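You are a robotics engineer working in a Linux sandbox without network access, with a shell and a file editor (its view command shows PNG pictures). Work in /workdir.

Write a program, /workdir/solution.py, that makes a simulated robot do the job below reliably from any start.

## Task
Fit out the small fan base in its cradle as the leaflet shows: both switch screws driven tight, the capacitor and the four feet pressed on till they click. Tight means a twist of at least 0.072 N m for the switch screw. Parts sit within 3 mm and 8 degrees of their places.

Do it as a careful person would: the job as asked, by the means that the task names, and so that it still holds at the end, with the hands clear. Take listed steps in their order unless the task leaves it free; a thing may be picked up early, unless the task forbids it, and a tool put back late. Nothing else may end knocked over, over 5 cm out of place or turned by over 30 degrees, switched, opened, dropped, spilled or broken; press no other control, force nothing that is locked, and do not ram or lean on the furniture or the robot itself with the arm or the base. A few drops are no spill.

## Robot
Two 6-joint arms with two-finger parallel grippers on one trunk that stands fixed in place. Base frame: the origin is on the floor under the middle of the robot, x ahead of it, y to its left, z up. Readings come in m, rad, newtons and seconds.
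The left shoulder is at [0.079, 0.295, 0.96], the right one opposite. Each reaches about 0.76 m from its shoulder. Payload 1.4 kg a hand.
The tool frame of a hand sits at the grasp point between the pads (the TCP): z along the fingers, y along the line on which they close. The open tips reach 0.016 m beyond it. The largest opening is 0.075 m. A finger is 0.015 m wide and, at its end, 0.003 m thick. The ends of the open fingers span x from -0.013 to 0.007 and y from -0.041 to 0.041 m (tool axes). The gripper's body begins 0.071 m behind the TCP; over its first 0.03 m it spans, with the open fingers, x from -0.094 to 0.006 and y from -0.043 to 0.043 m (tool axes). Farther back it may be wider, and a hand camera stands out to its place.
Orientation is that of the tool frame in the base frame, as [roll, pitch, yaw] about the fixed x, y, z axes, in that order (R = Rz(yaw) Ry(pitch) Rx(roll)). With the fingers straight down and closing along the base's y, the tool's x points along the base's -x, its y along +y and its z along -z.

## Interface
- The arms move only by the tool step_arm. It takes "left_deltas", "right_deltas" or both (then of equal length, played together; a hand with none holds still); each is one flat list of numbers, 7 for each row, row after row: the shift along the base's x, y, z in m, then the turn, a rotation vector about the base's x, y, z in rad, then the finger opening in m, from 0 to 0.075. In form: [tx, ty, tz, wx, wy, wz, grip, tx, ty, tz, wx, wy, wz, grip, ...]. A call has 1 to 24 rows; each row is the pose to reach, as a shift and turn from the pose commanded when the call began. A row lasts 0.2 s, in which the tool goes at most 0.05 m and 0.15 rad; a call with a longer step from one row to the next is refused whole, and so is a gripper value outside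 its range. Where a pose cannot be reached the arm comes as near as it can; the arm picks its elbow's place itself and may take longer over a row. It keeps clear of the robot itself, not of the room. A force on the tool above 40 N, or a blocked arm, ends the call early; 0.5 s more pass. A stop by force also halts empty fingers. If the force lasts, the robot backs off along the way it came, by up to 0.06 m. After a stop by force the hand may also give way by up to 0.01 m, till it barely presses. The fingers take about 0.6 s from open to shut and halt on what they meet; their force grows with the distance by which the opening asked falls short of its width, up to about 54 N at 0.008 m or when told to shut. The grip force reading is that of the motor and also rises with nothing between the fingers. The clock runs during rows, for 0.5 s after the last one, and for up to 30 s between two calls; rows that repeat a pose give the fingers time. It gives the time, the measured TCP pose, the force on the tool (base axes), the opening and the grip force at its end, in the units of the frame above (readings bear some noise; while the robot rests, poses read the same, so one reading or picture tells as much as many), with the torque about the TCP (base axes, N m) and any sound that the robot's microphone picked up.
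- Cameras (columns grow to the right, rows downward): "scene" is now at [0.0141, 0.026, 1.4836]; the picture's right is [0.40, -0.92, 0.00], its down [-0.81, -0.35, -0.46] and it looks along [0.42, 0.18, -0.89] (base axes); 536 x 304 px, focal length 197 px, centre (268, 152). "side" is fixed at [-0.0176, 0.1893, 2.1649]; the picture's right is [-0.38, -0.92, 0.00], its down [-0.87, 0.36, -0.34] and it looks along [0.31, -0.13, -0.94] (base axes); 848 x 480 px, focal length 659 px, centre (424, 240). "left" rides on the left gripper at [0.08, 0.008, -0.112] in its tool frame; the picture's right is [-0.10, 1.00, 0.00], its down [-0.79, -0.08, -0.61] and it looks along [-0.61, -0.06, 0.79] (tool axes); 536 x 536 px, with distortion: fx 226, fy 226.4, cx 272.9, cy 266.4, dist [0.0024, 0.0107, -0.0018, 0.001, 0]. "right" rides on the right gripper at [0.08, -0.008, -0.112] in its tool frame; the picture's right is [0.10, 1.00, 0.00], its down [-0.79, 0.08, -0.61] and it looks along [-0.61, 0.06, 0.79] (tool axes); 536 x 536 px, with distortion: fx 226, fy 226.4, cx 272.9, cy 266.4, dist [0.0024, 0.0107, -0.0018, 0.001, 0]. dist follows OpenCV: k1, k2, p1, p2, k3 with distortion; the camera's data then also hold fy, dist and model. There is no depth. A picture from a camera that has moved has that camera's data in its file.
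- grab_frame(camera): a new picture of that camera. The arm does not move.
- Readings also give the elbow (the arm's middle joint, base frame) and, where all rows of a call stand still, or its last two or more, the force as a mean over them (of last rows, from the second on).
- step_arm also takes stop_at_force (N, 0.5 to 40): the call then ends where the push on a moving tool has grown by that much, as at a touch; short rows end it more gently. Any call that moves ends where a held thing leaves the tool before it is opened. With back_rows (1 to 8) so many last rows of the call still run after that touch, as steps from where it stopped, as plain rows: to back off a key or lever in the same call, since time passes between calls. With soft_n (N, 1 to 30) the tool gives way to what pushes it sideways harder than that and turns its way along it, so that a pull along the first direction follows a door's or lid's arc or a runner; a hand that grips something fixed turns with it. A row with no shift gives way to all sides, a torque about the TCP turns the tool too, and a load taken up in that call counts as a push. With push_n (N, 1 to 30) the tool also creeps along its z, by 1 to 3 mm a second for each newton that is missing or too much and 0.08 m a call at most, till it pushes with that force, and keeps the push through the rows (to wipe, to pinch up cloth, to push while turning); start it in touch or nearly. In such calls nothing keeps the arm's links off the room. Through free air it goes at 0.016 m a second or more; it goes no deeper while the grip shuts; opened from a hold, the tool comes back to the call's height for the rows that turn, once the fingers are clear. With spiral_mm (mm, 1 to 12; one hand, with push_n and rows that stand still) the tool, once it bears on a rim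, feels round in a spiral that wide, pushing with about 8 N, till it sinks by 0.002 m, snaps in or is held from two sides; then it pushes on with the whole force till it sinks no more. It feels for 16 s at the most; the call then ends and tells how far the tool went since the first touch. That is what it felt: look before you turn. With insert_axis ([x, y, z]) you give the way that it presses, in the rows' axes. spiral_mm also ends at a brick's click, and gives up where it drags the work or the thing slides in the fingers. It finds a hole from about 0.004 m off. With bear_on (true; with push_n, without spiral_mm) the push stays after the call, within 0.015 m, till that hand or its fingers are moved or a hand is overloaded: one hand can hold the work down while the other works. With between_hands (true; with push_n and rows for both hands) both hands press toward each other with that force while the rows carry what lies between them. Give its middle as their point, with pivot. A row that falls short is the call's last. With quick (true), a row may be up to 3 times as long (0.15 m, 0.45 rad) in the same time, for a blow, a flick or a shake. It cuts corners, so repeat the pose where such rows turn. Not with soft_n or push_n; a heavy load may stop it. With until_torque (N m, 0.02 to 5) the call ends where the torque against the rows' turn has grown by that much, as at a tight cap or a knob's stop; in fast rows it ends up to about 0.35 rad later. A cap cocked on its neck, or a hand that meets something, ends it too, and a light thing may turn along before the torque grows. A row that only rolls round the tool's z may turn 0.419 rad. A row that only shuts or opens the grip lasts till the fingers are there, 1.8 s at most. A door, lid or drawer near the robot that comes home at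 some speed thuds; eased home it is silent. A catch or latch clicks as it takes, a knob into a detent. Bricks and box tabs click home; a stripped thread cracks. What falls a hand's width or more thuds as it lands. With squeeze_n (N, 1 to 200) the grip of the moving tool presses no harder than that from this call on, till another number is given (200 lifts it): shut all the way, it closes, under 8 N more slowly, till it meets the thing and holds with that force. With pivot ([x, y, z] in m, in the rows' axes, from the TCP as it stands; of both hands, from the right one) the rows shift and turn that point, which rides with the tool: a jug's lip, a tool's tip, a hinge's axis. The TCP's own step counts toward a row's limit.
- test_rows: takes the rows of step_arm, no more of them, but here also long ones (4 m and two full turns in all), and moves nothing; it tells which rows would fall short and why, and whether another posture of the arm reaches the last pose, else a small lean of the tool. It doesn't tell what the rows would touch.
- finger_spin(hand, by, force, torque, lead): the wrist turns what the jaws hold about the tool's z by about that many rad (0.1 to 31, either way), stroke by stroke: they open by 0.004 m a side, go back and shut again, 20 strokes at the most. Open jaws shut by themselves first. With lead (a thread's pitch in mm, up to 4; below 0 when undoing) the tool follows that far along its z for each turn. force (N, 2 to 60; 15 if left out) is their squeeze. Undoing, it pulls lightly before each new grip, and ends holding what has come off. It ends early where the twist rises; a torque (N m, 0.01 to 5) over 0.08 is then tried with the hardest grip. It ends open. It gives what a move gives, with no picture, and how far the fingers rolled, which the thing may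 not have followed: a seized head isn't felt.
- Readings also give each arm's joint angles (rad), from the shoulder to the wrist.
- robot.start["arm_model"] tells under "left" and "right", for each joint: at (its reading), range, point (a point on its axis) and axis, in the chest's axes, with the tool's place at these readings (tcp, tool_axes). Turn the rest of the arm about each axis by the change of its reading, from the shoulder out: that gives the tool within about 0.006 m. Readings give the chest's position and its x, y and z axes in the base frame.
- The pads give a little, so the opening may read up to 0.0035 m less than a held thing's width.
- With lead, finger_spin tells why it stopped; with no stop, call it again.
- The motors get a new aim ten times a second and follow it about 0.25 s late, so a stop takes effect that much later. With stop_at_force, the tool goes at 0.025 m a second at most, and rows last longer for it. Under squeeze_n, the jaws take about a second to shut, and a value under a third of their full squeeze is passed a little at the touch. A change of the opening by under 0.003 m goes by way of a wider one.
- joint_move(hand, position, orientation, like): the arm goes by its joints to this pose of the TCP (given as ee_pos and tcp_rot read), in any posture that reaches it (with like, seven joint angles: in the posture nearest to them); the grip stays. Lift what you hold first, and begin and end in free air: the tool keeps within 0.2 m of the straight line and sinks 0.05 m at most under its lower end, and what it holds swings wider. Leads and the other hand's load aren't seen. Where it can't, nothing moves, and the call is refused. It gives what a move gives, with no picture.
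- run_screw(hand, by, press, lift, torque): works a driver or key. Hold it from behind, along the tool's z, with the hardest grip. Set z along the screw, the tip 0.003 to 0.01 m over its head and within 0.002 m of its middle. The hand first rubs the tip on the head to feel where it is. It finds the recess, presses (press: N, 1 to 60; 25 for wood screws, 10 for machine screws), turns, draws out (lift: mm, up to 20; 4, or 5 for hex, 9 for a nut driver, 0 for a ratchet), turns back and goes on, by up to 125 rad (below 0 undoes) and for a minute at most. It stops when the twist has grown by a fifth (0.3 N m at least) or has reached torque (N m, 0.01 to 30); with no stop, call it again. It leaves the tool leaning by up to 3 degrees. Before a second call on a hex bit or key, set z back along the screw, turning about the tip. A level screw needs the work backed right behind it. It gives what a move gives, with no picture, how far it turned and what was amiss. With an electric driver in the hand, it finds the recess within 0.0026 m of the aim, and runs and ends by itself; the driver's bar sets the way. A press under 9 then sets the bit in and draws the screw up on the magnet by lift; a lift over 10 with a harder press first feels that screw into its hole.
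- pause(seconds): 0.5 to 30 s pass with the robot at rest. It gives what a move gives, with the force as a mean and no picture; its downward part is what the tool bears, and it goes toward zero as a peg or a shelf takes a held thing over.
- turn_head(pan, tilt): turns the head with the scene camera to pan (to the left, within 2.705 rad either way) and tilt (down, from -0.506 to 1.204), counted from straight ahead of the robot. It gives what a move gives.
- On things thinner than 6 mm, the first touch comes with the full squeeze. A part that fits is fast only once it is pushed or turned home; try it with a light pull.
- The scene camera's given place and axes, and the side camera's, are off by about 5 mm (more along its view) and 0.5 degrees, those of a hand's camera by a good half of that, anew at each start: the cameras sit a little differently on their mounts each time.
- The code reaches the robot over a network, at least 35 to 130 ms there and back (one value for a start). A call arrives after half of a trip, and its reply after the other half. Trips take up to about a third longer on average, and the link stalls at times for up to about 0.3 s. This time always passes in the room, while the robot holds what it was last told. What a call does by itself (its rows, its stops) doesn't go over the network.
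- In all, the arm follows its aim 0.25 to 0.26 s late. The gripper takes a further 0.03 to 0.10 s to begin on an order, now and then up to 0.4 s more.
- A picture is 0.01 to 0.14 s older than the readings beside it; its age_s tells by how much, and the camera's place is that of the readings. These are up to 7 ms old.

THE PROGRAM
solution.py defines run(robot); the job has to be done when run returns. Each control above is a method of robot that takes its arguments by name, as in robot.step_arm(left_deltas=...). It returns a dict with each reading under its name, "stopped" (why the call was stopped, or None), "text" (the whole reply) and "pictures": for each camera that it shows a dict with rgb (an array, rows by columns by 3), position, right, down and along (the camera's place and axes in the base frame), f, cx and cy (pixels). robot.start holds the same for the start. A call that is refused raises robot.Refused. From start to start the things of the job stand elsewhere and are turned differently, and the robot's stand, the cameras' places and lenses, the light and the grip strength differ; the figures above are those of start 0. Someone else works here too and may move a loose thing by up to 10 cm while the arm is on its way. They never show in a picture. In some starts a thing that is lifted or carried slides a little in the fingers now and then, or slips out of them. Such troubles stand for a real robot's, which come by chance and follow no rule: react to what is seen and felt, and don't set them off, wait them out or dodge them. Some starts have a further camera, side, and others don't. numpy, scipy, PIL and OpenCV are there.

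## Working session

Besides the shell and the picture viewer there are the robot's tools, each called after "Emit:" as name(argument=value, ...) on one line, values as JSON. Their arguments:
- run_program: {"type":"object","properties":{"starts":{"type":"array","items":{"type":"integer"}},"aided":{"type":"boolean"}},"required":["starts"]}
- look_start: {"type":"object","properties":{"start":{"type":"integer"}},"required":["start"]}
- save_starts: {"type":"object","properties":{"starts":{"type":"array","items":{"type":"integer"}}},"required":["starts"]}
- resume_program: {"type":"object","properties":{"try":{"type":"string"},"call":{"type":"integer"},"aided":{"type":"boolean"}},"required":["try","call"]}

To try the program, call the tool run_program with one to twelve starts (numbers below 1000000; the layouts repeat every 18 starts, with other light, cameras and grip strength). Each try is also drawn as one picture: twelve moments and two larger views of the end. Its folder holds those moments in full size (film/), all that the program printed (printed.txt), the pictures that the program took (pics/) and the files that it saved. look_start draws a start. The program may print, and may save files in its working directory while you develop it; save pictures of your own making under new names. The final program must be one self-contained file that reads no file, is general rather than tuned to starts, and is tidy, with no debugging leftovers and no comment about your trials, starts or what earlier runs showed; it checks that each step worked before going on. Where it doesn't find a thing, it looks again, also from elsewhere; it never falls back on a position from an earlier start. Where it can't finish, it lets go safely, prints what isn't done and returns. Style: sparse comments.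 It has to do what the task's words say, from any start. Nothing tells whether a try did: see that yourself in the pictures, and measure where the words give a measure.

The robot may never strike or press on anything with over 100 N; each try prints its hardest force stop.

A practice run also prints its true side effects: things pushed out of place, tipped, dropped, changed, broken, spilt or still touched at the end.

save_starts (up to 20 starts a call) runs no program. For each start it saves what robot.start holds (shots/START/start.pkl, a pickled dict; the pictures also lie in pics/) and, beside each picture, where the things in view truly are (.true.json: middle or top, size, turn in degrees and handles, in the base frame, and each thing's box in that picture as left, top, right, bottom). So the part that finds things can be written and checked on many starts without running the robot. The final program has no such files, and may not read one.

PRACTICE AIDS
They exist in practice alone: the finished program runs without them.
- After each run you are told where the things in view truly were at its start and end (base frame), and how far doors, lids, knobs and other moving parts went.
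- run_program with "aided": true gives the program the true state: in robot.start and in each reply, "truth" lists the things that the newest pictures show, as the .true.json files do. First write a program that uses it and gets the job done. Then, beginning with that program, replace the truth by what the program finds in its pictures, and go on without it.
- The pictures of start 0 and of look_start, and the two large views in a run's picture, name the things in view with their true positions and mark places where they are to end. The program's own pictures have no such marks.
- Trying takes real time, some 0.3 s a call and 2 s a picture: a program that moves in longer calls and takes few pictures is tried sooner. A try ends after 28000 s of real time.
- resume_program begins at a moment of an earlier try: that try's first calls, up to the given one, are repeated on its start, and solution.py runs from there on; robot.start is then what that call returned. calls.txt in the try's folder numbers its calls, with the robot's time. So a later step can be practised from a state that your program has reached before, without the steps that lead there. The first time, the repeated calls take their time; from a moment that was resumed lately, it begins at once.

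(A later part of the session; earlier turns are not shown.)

```bash
cd /workdir; cat src/arm.py src/world.py
```

```text
# ---------------------------------------------------------------- the arms

FRICTION, SAG = np.array([[9, 32, 18, 16, 16, 12], [0, -4, -4, 0.5, 0, 0]]) * 1e-3
# a short pulse of the aim moves a joint by GAIN times what the pulse has beyond BREAKAWAY
GAIN, BREAKAWAY = np.array([0.8, 0.68, 0.62, 0.54, 0.6, 0.62]), np.array([12, 28, 16, 11, 14.5, 12.5]) * 1e-3
SCATTER = np.array([2.5, 2, 4, 2, 1.3, 1.5]) * 1e-3
STIFFNESS = np.array([80, 80, 80, 40, 10, 10.0])
LOWEST, HIGHEST = np.array([-9, -9, 0.42, -9, -9, -9]), np.array([9, 9, 2.55, 9, 9, 9])
OPEN = 0.075


class Trouble(Exception):
    pass


class Dropped(Trouble):
    pass


class Missing(Trouble):
    pass


def gravity_torque(chain, F):
    tau = np.zeros(6)
    at = np.array([apply(M, p) for M, p in zip(F, chain.P)])
    ax = np.array([M[:3, :3] @ a for M, a in zip(F, chain.A)])
    masses = ((1, chain.P[1] + (0, 0, 0.13), 1.47), (2, chain.P[2] + (-0.05, 0, 0.12), 0.98), (3, chain.P[3] + (0, 0, 0.04), 0.47),
              (4, chain.wrist, 0.4), (5, apply(chain.home, (-0.04, 0, -0.09)), 0.6))
    for i, p, m in masses:
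        lever = apply(F[i], p) - at[:i + 1]
        tau[:i + 1] += 9.81 * m * (ax[:i + 1, 1] * lever[:, 0] - ax[:i + 1, 0] * lever[:, 1])
    return tau


class Arm:
    # errors: joint zeros, sag, gear play, the shoulder's place, the camera's place (6 each)
    USUAL = np.r_[[0] * 6, 0, 0.5, 1.5, 3.5, 3.5, 0, -2.6, -1.8, -0.5, -0.8, -2, -1.4, [0] * 12] * 1e-3
    SPREAD = np.r_[8, 12, 12, 50, 25, 45, 0.1, 0.5, 1, 2, 4, 0.1, 0.4, [0.8] * 5, 2, 2, 2, 2, 2, 0.1, 3, 3, 3, 5, 5, 5] * 1e-3

    def __init__(self, robot, name):
        self.robot, self.name, self.chain = robot, name, Chain(robot.start, name)
        self.side, self.root = self.chain.side, self.chain.P[0]
        self.note(robot.start)
        self.lens = inv(self.chain.fk(self.q)) @ View(robot.start['pictures'][name]).told
        self.errors, self.sure = self.USUAL.copy(), None
        self.sent, self.grip = self.chain.fk(self.q), min(self.gap, OPEN)
        self.play, self.fix, self.load, self.clicks = np.zeros(6), np.eye(4), None, 0
        self.tint, self.tint_doubt, self.dbg = np.array([0.12, -0.23]), 0.4, []
        elbow, wrist = self.chain.P[2:4]
        self.forearm = pose(rot(EY * math.atan2(*(wrist - elbow)[::2])), elbow)

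    def note(self, reply):
        """The pose is read more finely than the joints, but says little about a nearly straight elbow: use both."""
        q = np.array(reply[self.name + '_joint angles'])[[0, 1, 3, 4, 5, 6]]
        T, R = self.chain.fk(q), Rotation.from_euler('xyz', reply[self.name + '_tcp_rot']).as_matrix()
        weight = np.repeat([12, 2], 3)
        J = self.chain.jacobian(q) * weight[:, None]
        left = np.r_[reply[self.name + '_ee_pos'] - T[:3, 3], rotvec(R @ T[:3, :3].T)] * weight
        self.q = q + np.linalg.solve(J.T @ J + np.eye(6), J.T @ left)
        self.gap, self.reply = reply[self.name + '_finger_gap'], reply

    # where the hand truly is

    def links(self, q, play, tau=None):
        e = self.errors
        tau = gravity_torque(self.chain, self.chain.frames(q)) if tau is None else tau
        stand = pose(None, self.root) @ twist(e[18:24]) @ pose(None, -self.root)
        return stand, q + e[:6] + e[6:12] * tau + e[12:18] * play

    def tool(self, q=None):
        stand, true = self.links(self.q, self.play) if q is None else self.links(q, 0)
        return self.fix @ stand @ self.chain.fk(true)

    def mount(self):
        return self.lens @ twist(self.errors[24:])

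    def reach(self, tools):
        """For the tool's poses the true joint angles, and the room left to the limits."""
        true, room = self.chain.ik(pose(None, self.root) @ inv(self.fix @ pose(None, self.root) @ twist(self.errors[18:24])) @ tools)
        q = true - self.errors[:6]
        limits = np.minimum(q - np.maximum(self.chain.lo + FRICTION, LOWEST), np.minimum(self.chain.hi - FRICTION, HIGHEST) - q)
        return true, np.minimum(limits.min(-1), np.where(room < 0, room, 9))

    def solve(self, T):
        """The readings at which the tool is at T, and the room left."""
        true, room = self.reach(T)
        return 2 * true - self.links(true, 0)[1], room

    def measure_mount(self, views):
        """The fingers in the pictures tell how the camera sits on the hand."""
        bare = [copy.copy(v) for v in views]
        for v in bare:
            v.T, v.hiders = self.lens, []
        fit = fit_edges([finger_outline(v.gap / MM) for v in bare], np.eye(4), bare, Arm.SPREAD[24:], (12, 10, 8, 6, 4, 3, 2, 1.5, 1.5))
        if fit.share > 0.5:
            blur = 9 * np.linalg.inv(fit.info + np.eye(6) * 1e2) + np.diag([0.25e-3] * 3 + [1e-3] * 3) ** 2
            A = adjoint(self.lens)
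            self.sure = untwist(inv(self.lens) @ inv(fit.T) @ self.lens), A.T @ np.linalg.inv(blur) @ A

    def balls(self, gap=None):
        hand = hand_balls(round((self.grip if gap is None else gap) / MM), self.side)
        if self.load is None:
            return hand
        pts = apply(self.load.held, self.load.shape.skin)
        return np.vstack([hand, np.c_[pts, np.zeros(len(pts))]])

    def wrist_motor(self, tools):
        wrist = tools[:, :3] @ np.r_[self.chain.wrist_in_tool, 1]
        out = np.cross(tools[:, :3, 2], np.cross(EZ, wrist - self.root))
        return wrist + 0.04 * out / (np.linalg.norm(out, axis=1)[:, None] + 1e-9)

    def solids(self):
        tool = self.tool()
        parts = [(hand_shape(round(self.gap / MM)), tool), (CAMERA, tool @ self.lens), (FOREARM, self.chain.frames(self.q)[2] @ self.forearm)]
        return parts + ([(self.load.shape, tool @ self.load.held)] if self.load else [])

    # moving

    def send(self, aims, grip=None, **options):
        """One row for each of these motor aims, and more where a step would be too long."""
        self.grip = self.grip if grip is None else float(np.clip(grip, 0, OPEN))
        far = 2.8 if options.get('quick') else 0.95
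        poses, last = [], self.sent
        for q in aims:
            T = self.chain.fk(np.clip(q, np.maximum(self.chain.lo + 0.003, LOWEST - 0.13), self.chain.hi - 0.003))
            d = untwist(inv(last) @ T)
            n = max(1, math.ceil(max(np.linalg.norm(d[:3]) / 0.05, np.linalg.norm(d[3:]) / 0.15) / far))
            poses += [between(last, T, k / n) for k in range(1, n + 1)]
            last = T
        while poses:
            rows = [np.r_[T[:3, 3] - self.sent[:3, 3], rotvec(T[:3, :3] @ self.sent[:3, :3].T), self.grip] for T in poses[:24]]
            n = next((i for i, r in enumerate(rows) if np.linalg.norm(r[3:6]) > 2.8), len(rows))
            self.note(self.robot.step_arm(**{self.name + '_deltas': np.ravel(rows[:n]).tolist()}, **options))
            self.sent, poses = poses[n - 1], poses[n:]
            self.clicks += 'snap' in self.reply['text']
            if self.reply['stopped']:
                self.sent, poses = self.chain.fk(self.q), []
            if self.load and self.gap < 0.002:
                raise Dropped('the %s has slipped out' % self.load.name)

    def friction(self, q):
        return FRICTION + (0, 0.0028 * (abs(gravity_torque(self.chain, self.chain.frames(q))[1]) - 10), 0, 0, 0, 0)

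    def ease(self, q, force=(0, 0, 0), at=None):
        """The motor aim that leaves the joints at ease at q, while the tool presses with this force."""
        force = force(q) if callable(force) else force
        lever = np.zeros(3) if at is None else apply(pose(self.chain.fk(q)[:3, :3]), at)
        wrench = np.r_[force, np.cross(lever, force)] + (0, 0, 9.81 * self.load.kind.mass if self.load else 0, 0, 0, 0)
        return q + self.chain.jacobian(q).T @ wrench / STIFFNESS + SAG

    def follow(self, path, grip=None, pace=1.0, force=(0, 0, 0), at=None, **options):
        """Along the joint path, with the friction made up for."""
        aims, last = [], self.q
        for q in path:
            d = untwist(inv(self.chain.fk(last)) @ self.chain.fk(q))
            n = max(1, math.ceil(max(np.linalg.norm(d[:3]) / 0.04, np.linalg.norm(d[3:]) / 0.125, abs(q - last).max() / 0.16) / pace))
            for k in range(1, n + 1):
                self.play = np.clip(self.play + (q - last) / n / 0.003, -1, 1)
                step = last + (q - last) * k / n
                aims.append(self.ease(step, force, at) + 0.9 * self.friction(step) * self.play * np.clip(abs(q - last) / 0.004, 0, 1))
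            last = q
        self.send(aims + aims[-1:], grip, **options)
        d = untwist(inv(self.chain.fk(last)) @ self.chain.fk(self.q))
        return not self.reply['stopped'] and np.linalg.norm(d[:3]) < 0.025 and np.linalg.norm(d[3:]) < 0.1

    def shake(self, path, strength, force=(0, 0, 0), at=None):
        """Along the joint path while the motors rock to and fro, which frees the joints from their friction."""
        knots = np.linspace(0, len(strength) - 1, len(path))
        middle = [self.ease(np.array([np.interp(k, knots, column) for column in np.array(path).T]), force, at) for k in range(len(strength))]
        rock = self.friction(self.q) * (1, 1, -1, 1, 1, 1)
        self.play = np.zeros(6)
        self.send([q + rock * s * (-1) ** i for i, (q, s) in enumerate(zip(middle, strength)) for _ in (0, 1)] + middle[-1:], quick=True)

    def dip(self, depth, force=0.0, at=None):
        """Lower the tool by the shoulder alone, on an arc that the other joints' friction keeps exact."""
        ease, step = self.ease(self.q, -EZ * force, at), -depth / self.chain.jacobian(self.q)[2, 1]
        self.play[1] = np.sign(step)
        aim = ease + np.eye(6)[1] * (step + 1.1 * self.friction(self.q)[1] * np.sign(step))
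        self.send([(ease + aim) / 2, aim, aim])

    def pulse(self, step, more=0):
        """Move some joints by a small step, while friction keeps the others where they are."""
        before, ease = self.q, self.ease(self.q)
        kick = np.sign(step) * (BREAKAWAY + self.friction(self.q) - FRICTION + more) + step / GAIN
        self.send([ease + kick] * 2 + [ease + step], quick=True)
        self.play = np.clip(self.play + (self.q - before) / 0.003, -1, 1)

    def settle(self, goal, weights, offset=0, tries=10):
        """Pulse the joints that serve best, till the tool's weighted error (shift and turn, base axes) is under 1.
        goal gives the wanted pose anew after each pulse, as the play in the gears shows only in pictures."""
        more, errors = np.zeros((2, 6)), []
        for turn in range(tries + 1):
            T, tool = goal(), self.tool()
            error = weights @ np.r_[(T - tool)[:3, 3], rotvec(T[:3, :3] @ tool[:3, :3].T)] + offset
            errors.append(np.linalg.norm(error))
            if errors[-1] < 1 or turn == tries or turn > 3 and min(errors[-4:]) > max(2.5, 0.9 * errors[-5]):
                return errors[-1]
            J, best = weights @ self.chain.jacobian(self.q + self.errors[:6]), (np.inf, None)
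            risk = 0.02 + 0.15 * np.sum((J * SCATTER) ** 2, 0)
            for chosen in list(itertools.product((0, 1), repeat=6))[1:]:
                A = J * chosen
                step = np.linalg.solve(A.T @ A + np.eye(6) * 300, A.T @ error)
                cost = np.sum((error - J @ step) ** 2) + 300 * step @ step + np.dot(chosen, np.minimum(risk, 0.7))
                best = min(best, (cost, step), key=lambda b: b[0])
            step, before = best[1] / max(1, abs(best[1]).max() / 0.025), self.q
            way = (step > 0).astype(int), np.arange(6)
            self.pulse(step, more[way])
            more[way] += np.clip((step - self.q + before) * np.sign(step) * 0.6, -0.003, 0.004)
            self.dbg.append((step, self.q - before, error))

    def fingers(self, grip, **options):
        self.send([self.ease(self.q)] * 2, grip, **options)

    def anchor(self):
        """Make the commanded pose known again."""
        T = self.chain.fk(self.q)
        like = list(self.reply[self.name + '_joint angles'])
        turn = Rotation.from_matrix(T[:3, :3]).as_euler('xyz').tolist()
        try:
            self.note(self.robot.joint_move(hand=self.name, position=T[:3, 3].tolist(), orientation=turn, like=like))
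        except self.robot.Refused:
            pass
        self.sent = T


class Rig:
    """Learns the arms' errors and the base's place from every picture that shows the base."""

    def __init__(self, arms, base):
        self.arms, self.base, self.sightings = arms, base, []

    def add(self, view, fit):
        tau = gravity_torque(view.arm.chain, view.arm.chain.frames(view.q))
        blur = 4 * np.linalg.inv(fit.info + np.eye(6) * 1e2) + np.diag([0.25e-3] * 3 + [0.6e-3] * 3) ** 2
        self.sightings.append((view.arm, view.q, view.play, tau, inv(view.T) @ fit.T, blur))
        for _ in range(3 if len(self.sightings) < 16 else 1):
            self.improve()

    def improve(self):
        H, b = np.diag(np.r_[[Arm.SPREAD[k % 30] ** -2 for k in range(60)], 1e2, 1e2, 1e1]), np.zeros(63)
        for i, arm in enumerate(self.arms):
            own = slice(30 * i, 30 * i + 30)
            b[own] = (arm.USUAL - arm.errors) / arm.SPREAD ** 2
            if arm.sure is not None:
                lens = slice(30 * i + 24, 30 * i + 30)
                H[lens, lens] += arm.sure[1]
                b[lens] += arm.sure[1] @ (arm.sure[0] - arm.errors[24:])
        back = inv(self.base)
        for arm, q, play, tau, seen, blur in self.sightings:
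            stand, true = arm.links(q, play, tau)
            F = [back @ stand @ M for M in arm.chain.frames(true)]
            camera = F[-1] @ arm.chain.home @ arm.mount()
            ax = np.array([M[:3, :3] @ a for M, a in zip(F, arm.chain.A)])
            joints = np.c_[np.cross([apply(M, p) for M, p in zip(F, arm.chain.P)], ax), ax].T
            J, k = np.zeros((6, 63)), 30 * self.arms.index(arm)
            J[:, k:k + 30] = np.hstack([joints, joints * tau, joints * play, adjoint(back @ pose(None, arm.root)), adjoint(camera)])
            J[:, 60:] = -np.eye(6)[:, [0, 1, 5]]
            r = untwist(camera @ seen)
            W = np.linalg.inv(blur + joints @ joints.T * 1e-3 ** 2)
            if sum(s[0] is arm for s in self.sightings) > 3:
                W = W / max(1, r @ W @ r / 20) ** 0.8
            H += J.T @ W @ J
            b -= J.T @ W @ r
        x = np.linalg.solve(H, b)
        for i, arm in enumerate(self.arms):
            arm.errors = arm.errors + x[30 * i:30 * i + 30]
        self.base = self.base @ flat(x[60], x[61], 0, x[62])


# ---------------------------------------------------------------- the bench

TRUNK = Shape().prism(rect(300, 400, 0, (-20, 0)), 0, 1600, edges='')
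for _y in (-300, 300):
    TRUNK.prism(disc(130, (60, _y), 8), 800, 1010, edges='')
TRUNK.done()
LEAFLET = Shape().prism(rect(300, 520, 0, (310, 0)), 0, 260, rect(120, 520, 0, (400, 0)), edges='').done()


class Thing:
    """T: its pose while it lies somewhere. held: its pose in the tool frame while a hand has it."""

    def __init__(self, name, T, rest):
        self.name, self.kind, self.shape = name, KINDS[name], KINDS[name].shape
        self.T, self.held, self.rest, self.fitted, self.misses, self.doubted = T, None, rest, False, [], False

    @property
    def at(self):
        return apply(self.T, self.kind.middle)

    @property
    def skin(self):
        return apply(self.T, self.shape.skin[::2])


class Bench:
    """What is known to stand where, and the ways round it."""

    def __init__(self, robot):
        self.robot = robot
        self.arms = [Arm(robot, name) for name in HANDS]
        self.rig, self.things, self.ceiling, self.clutter = None, [], TABLE + 0.16, None
        self.rng, self.learning, self.sighted = np.random.default_rng(0), True, []

    @property
    def base(self):
        return self.rig.base

    def other(self, arm):
        return self.arms[arm is self.arms[0]]

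    def solids(self):
        fixed = [(shape, self.base) for shape in (BASE, CRADLE, LEAFLET)] if self.rig else []
        return fixed + [(t.shape, t.T) for t in self.things if t.T is not None]

    def room(self, arm, tools, balls=None, but=None, alone=False):
        """For each of the tool's poses the least distance of the hand from everything else."""
        tools, balls = np.reshape(tools, (-1, 4, 4)), arm.balls() if balls is None else balls
        if len(tools) > 120:
            return np.concatenate([self.room(arm, tools[k:k + 120], balls, but, alone) for k in range(0, len(tools), 120)])
        pts, r = balls[:, :3] @ tools[:, :3, :3].transpose(0, 2, 1) + tools[:, None, :3, 3], balls[:, 3]
        if arm is not None:
            pts, r = np.concatenate([pts, arm.wrist_motor(tools)[:, None]], 1), np.r_[r, 0.038]
        d = pts[..., 2] - self.ceiling
        if arm is not None and self.rig:
            # the wall is thinner than the gaps between the balls, so what lies across it has to pass over it
            back = inv(self.base)
            tips = beyond_wall(apply(back, tools[:, :3] @ (0, 0, 0.012, 1)))[:, None]
            across = (beyond_wall(pts @ back[:3, :3].T + back[:3, 3]) * tips < 0) & (abs(tips) > 0.008)
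            d[across] = np.minimum(d[across], pts[across, 2] - TABLE - RIM * MM)
        pts, r, d = pts.reshape(-1, 3), np.tile(r, len(tools)), d.ravel()
        solids = [(shape, T) for shape, T in self.solids() if but is None or T is not but.T] + self.sighted + [(TRUNK, np.eye(4))]
        if not alone:
            other = self.other(arm)
            solids += other.solids()
        low, high = pts.min(0), pts.max(0)
        for shape, T in solids:
            middle, within = apply(T, shape.ball[:3]), shape.ball[3] + 0.04
            if np.linalg.norm(middle - middle.clip(low, high)) < within + 0.05:
                near = np.nonzero(np.einsum('ij,ij->i', pts - middle, pts - middle) < (within + r) ** 2)[0]
                if len(near):
                    d[near] = np.minimum(d[near], shape.depth(apply(inv(T), pts[near])))
        if self.clutter is not None:
            near = pts[:, 2] - r < TABLE + 0.09
            d[near] = np.minimum(d[near], self.clutter.distance(pts[near]))
        return (d - r).reshape(len(tools), -1).min(1)

    def free(self, arm, a, b, margin):
        n = int(abs(b - a).max() / 0.06) + 3
        s = np.linspace(0, 1, n)
        room = self.room(arm, [arm.tool(a + k * (b - a)) for k in s])
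        way = np.linalg.norm((arm.tool(a) - arm.tool(b))[:3, 3]) + 0.1 * abs(b - a).max()
        slope = 0.3 * way * (abs(b - a)[[0, 4, 5]].max() > 0.02)
        return (room >= np.minimum(margin, np.minimum(room[0] + slope * s, room[-1] + slope * (1 - s)) - 0.002)).all()

    def raised(self, arm, q, rise):
        T = arm.tool(q)
        inward = unit(np.r_[arm.root[:2] - T[:2, 3], 0])
        for pull in (0, 0.15, 0.3, 0.6):
            up, room = arm.solve(shifted(T, (EZ + inward * pull) * rise))
            if room > 0:
                return up
        return q

    def way_clear(self, arm, q):
        """The posture and small steps on from it, each to where there is the most room."""
        path = [q]
        while len(path) < 10 and self.room(arm, arm.tool(path[-1]))[0] < 0.028:
            ends = path[-1] + self.rng.normal(0, 1, (80, 6)) * (0.012, 0.02, 0.04, 0.04, 0.04, 0.04)
            ends = ends.clip(np.maximum(arm.chain.lo + FRICTION, LOWEST), arm.chain.hi - FRICTION)
            tools = np.array([arm.tool(p) for end in ends for p in ((path[-1] + end) / 2, end)])
            path.append(ends[(self.room(arm, tools) + 0.1 * tools[:, 2, 3]).reshape(-1, 2).sum(1).argmax()])
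        return path

    def route(self, arm, start, goal, margin=0.025):
        rises = sorted(((a, b) for a in (0, 0.04, 0.08, 0.14) for b in (0, 0.04, 0.08, 0.14)), key=sum)
        for hub in (False, True):
            for a, b in rises:
                way = [self.raised(arm, start, a)] * (a > 0) + [self.raised(arm, goal, b)] * (b > 0) + [goal]
                if hub:
                    middle = (start + goal) / 2
                    way.insert(int(a > 0), np.r_[middle[0], 0.25, 1.3, 1.3, middle[4:]])
                if all(self.free(arm, p, q, margin) for p, q in zip([start] + way, way)):
                    return way
        return None

    def travel(self, arm, goal, grip=None, may_clear=True):
        arm.grip = arm.grip if grip is None else min(grip, OPEN)
        for _ in range(2):
            way = self.route(arm, arm.q, goal)
            if way is None and may_clear:
                self.park(self.other(arm))
                way = self.route(arm, arm.q, goal)
            if way is None:
                say('winding')
                out, into = self.way_clear(arm, arm.q), self.way_clear(arm, goal)
                way = next(filter(None, (self.route(arm, out[-1], into[-1], margin) for margin in (0.025, 0.012, 0.004))), None)
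                way = way and out[1:] + way + into[-2::-1]
            if way is None:
                return False
            arrived = arm.follow(way)
            arm.fix = np.eye(4)
            if arrived:
                return True
            say('not arrived', (arm.q - goal) * 1e3)
            arm.anchor()
            if may_clear:
                self.park(self.other(arm))
        return False

    def go(self, arm, goal, grip=None):
        if not self.travel(arm, goal, grip):
            raise Trouble('the %s arm does not get where it is sent' % arm.name)

    def park(self, arm):
        away = np.array([0.95 * arm.side * arm.chain.A[0, 2], -0.1, 1.55, 1.2, math.pi / 2, 0])
        if abs(arm.q - away).max() > 0.1:
            self.travel(arm, away, may_clear=False)

    # looking

    def outlooks(self, arm, target, distance, spin=None, tilt=None, show=None, slant=None):
        """Postures from which the arm's camera faces the target, the best first.
        show: points that should not be hidden. slant: the line of sight's angle from upright."""
        n, u = 2500, self.rng.uniform
        heading = math.atan2(*(target - arm.root)[1::-1]) + u(-0.5, 0.5, n) * (spin is None)
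        turn = u(-2.2, 2.2, n) if spin is None else spin + u(-0.3, 0.3, n)
        lean = u(-0.3, 1.0, n) if tilt is None else tilt + u(-0.15, 0.15, n)
        R = Rotation.from_euler('ZYZ', np.c_[heading, -lean, turn]).as_matrix() @ DOWN
        aside, far = u(-0.4, 0.4, n), distance / u(0.4, 1, n)
        ray = np.einsum('nij,nj->ni', R, np.c_[u(-0.42, -0.12, n), aside, np.ones(n)])
        ray /= np.linalg.norm(ray, axis=1)[:, None]
        eyes, tools = target - ray * far[:, None], np.tile(np.eye(4), (n, 1, 1))
        tools[:, :3, :3], tools[:, :3, 3] = R, eyes - R @ arm.lens[:3, 3]
        q, room = arm.reach(tools)
        ok = np.nonzero((room > 0.05) & (ray[:, 2] < -0.3))[0]
        cost = far / distance / -ray[:, 2] if slant is None else far / distance + 6 * (np.arccos(-ray[:, 2]) - slant) ** 2
        cost += aside ** 2 + 0.08 * abs(q - arm.q).max(1)
        ok = ok[np.argsort(cost[ok])][:400]
        if len(ok):
            ok = ok[self.room(arm, tools[ok]) > 0.03][:100]
        if show is not None:
            walls = [(shape, inv(T)) for shape, T in self.solids() + self.sighted if shape.depth(apply(inv(T), [target]))[0] > 0]
            hid = {k: np.any([shape.blocks(apply(back, show), apply(back, eyes[k])) for shape, back in walls], 0).mean() for k in ok[:40]}
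            ok = sorted(hid, key=lambda k: cost[k] + 5 * hid[k])
        return [arm.solve(tools[k])[0] for k in ok[:12]]

    def face(self, arm, target, distance, **how):
        for q in self.outlooks(arm, np.asarray(target), distance, **how):
            if self.route(arm, self.way_clear(arm, arm.q)[-1], q) is not None and self.travel(arm, q):
                return True
        return False

    def look_at(self, arm, target, distance, **how):
        return self.look(arm) if self.face(arm, target, distance, **how) else None

    def dress(self, view):
        """Work out where the camera was, by the joints and by the base in the picture, and what may hide things from it."""
        arm = view.arm
        stand, true = arm.links(view.q, view.play)
        tool = stand @ arm.chain.fk(true)
        view.fix = view.earlier
        if view.seen is not None:
            A = adjoint(pose(None, -tool[:3, 3]) @ self.base)
            stiff = A.T @ np.diag(1 / np.square([0.003] * 3 + [0.008] * 3)) @ A
            now, before = (untwist(inv(self.base) @ T) for T in (tool @ arm.mount() @ view.seen, inv(view.earlier) @ self.base))
            x = np.linalg.solve(view.info / 4 + 3 * stiff, view.info / 4 @ now + 2 * stiff @ before)
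            view.fix = self.base @ inv(self.base @ twist(x))
        view.tool = view.fix @ tool
        view.T = view.tool @ arm.mount()
        view.hiders = [(hand_shape(round(view.gap / MM)), view.tool, 0.0012), (hand_shape(round(view.beside[1] / MM)), view.beside[0], 0.003)]
        view.hiders += [(t.shape, t.T, -0.0003 if t.name == 'plate' else 0.0008) for t in self.things if t.T is not None]
        view.load = view.tool @ arm.load.held if arm.load else None
        if arm.load:
            view.hiders.append((arm.load.shape, view.load, 0.0012))

    def look(self, arm):
        view = View(self.robot.grab_frame(camera=arm.name)['pictures'][arm.name])
        view.arm, view.q, view.play, view.gap, view.earlier = arm, arm.q, arm.play, arm.gap, arm.fix
        view.beside, view.seen, view.share = (self.other(arm).tool(), self.other(arm).gap), None, 0.0
        self.dress(view)
        if len(view.visible(BASE, self.base)) > (150 if self.learning else 60):
            known = sum(s[0] is arm for s in self.rig.sightings) > 3
            fit = fit_edges(BASE, self.base, [view], [0.006] * 3 + [0.02] * 3, (5, 4, 3, 2, 1.5, 1.5)) if known else None
            if fit is None or fit.share < 0.6:
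                search = (42, (-0.1, -0.05, 0, 0.05, 0.1)) if self.learning else (15,)
                guess = view.T @ inv(swing_to_match(BASE, self.base, view, *search)) @ self.base
                other = fit_edges(BASE, guess, [view], [0.02] * 3 + [0.1] * 3, (10, 8, 6, 5, 4, 3, 2, 2, 1.5, 1.5)) if self.learning else \
                    fit_edges(BASE, guess, [view], [0.006] * 3 + [0.02] * 3, (6, 5, 4, 3, 2, 1.5, 1.5), self.base)
                fit = other if fit is None or other.share > fit.share + 0.1 else fit
            view.share = fit.share
            if fit.share > 0.5:
                view.seen, view.info = inv(view.T) @ fit.T, fit.info
                if self.learning:
                    self.rig.add(view, fit)
                self.dress(view)
        arm.fix = view.fix
        view.hiders += [(BASE, self.base, 0), (CRADLE, self.base, 0)]
        return view

    def find_base(self):
        pan, tilt = self.robot.start['head pan, tilt']
        for turn in (0, 0.4, -0.4, 0.8, -0.8):
            self.robot.turn_head(pan=pan + turn, tilt=tilt)
            view = View(self.robot.grab_frame(camera='scene')['pictures']['scene'])
            hsv = cv2.cvtColor(view.rgb, cv2.COLOR_RGB2HSV)
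            teal = (abs(hsv[..., 0] - 92.0) < 9) & (hsv[..., 1] > 90) & (hsv[..., 2] > 30)
            outlines = cv2.findContours(teal.astype(np.uint8), cv2.RETR_EXTERNAL, cv2.CHAIN_APPROX_NONE)[0]
            for outline in sorted(outlines, key=cv2.contourArea, reverse=True)[:3]:
                middle, size, angle = cv2.minAreaRect(view.on_level(outline[:, 0], TABLE + 0.075)[:, :2].astype(np.float32))
                if 0.13 < min(size) < 0.2 and 0.18 < max(size) < 0.25:
                    yaw = math.radians(angle + 90 * (size[0] > size[1]))
                    yaw += math.pi * (np.dot(middle, (math.cos(yaw), math.sin(yaw))) < 0)
                    self.rig = Rig(self.arms, flat(*middle, TABLE, yaw))
                    return
        raise Trouble('the fan base is not in sight')
```

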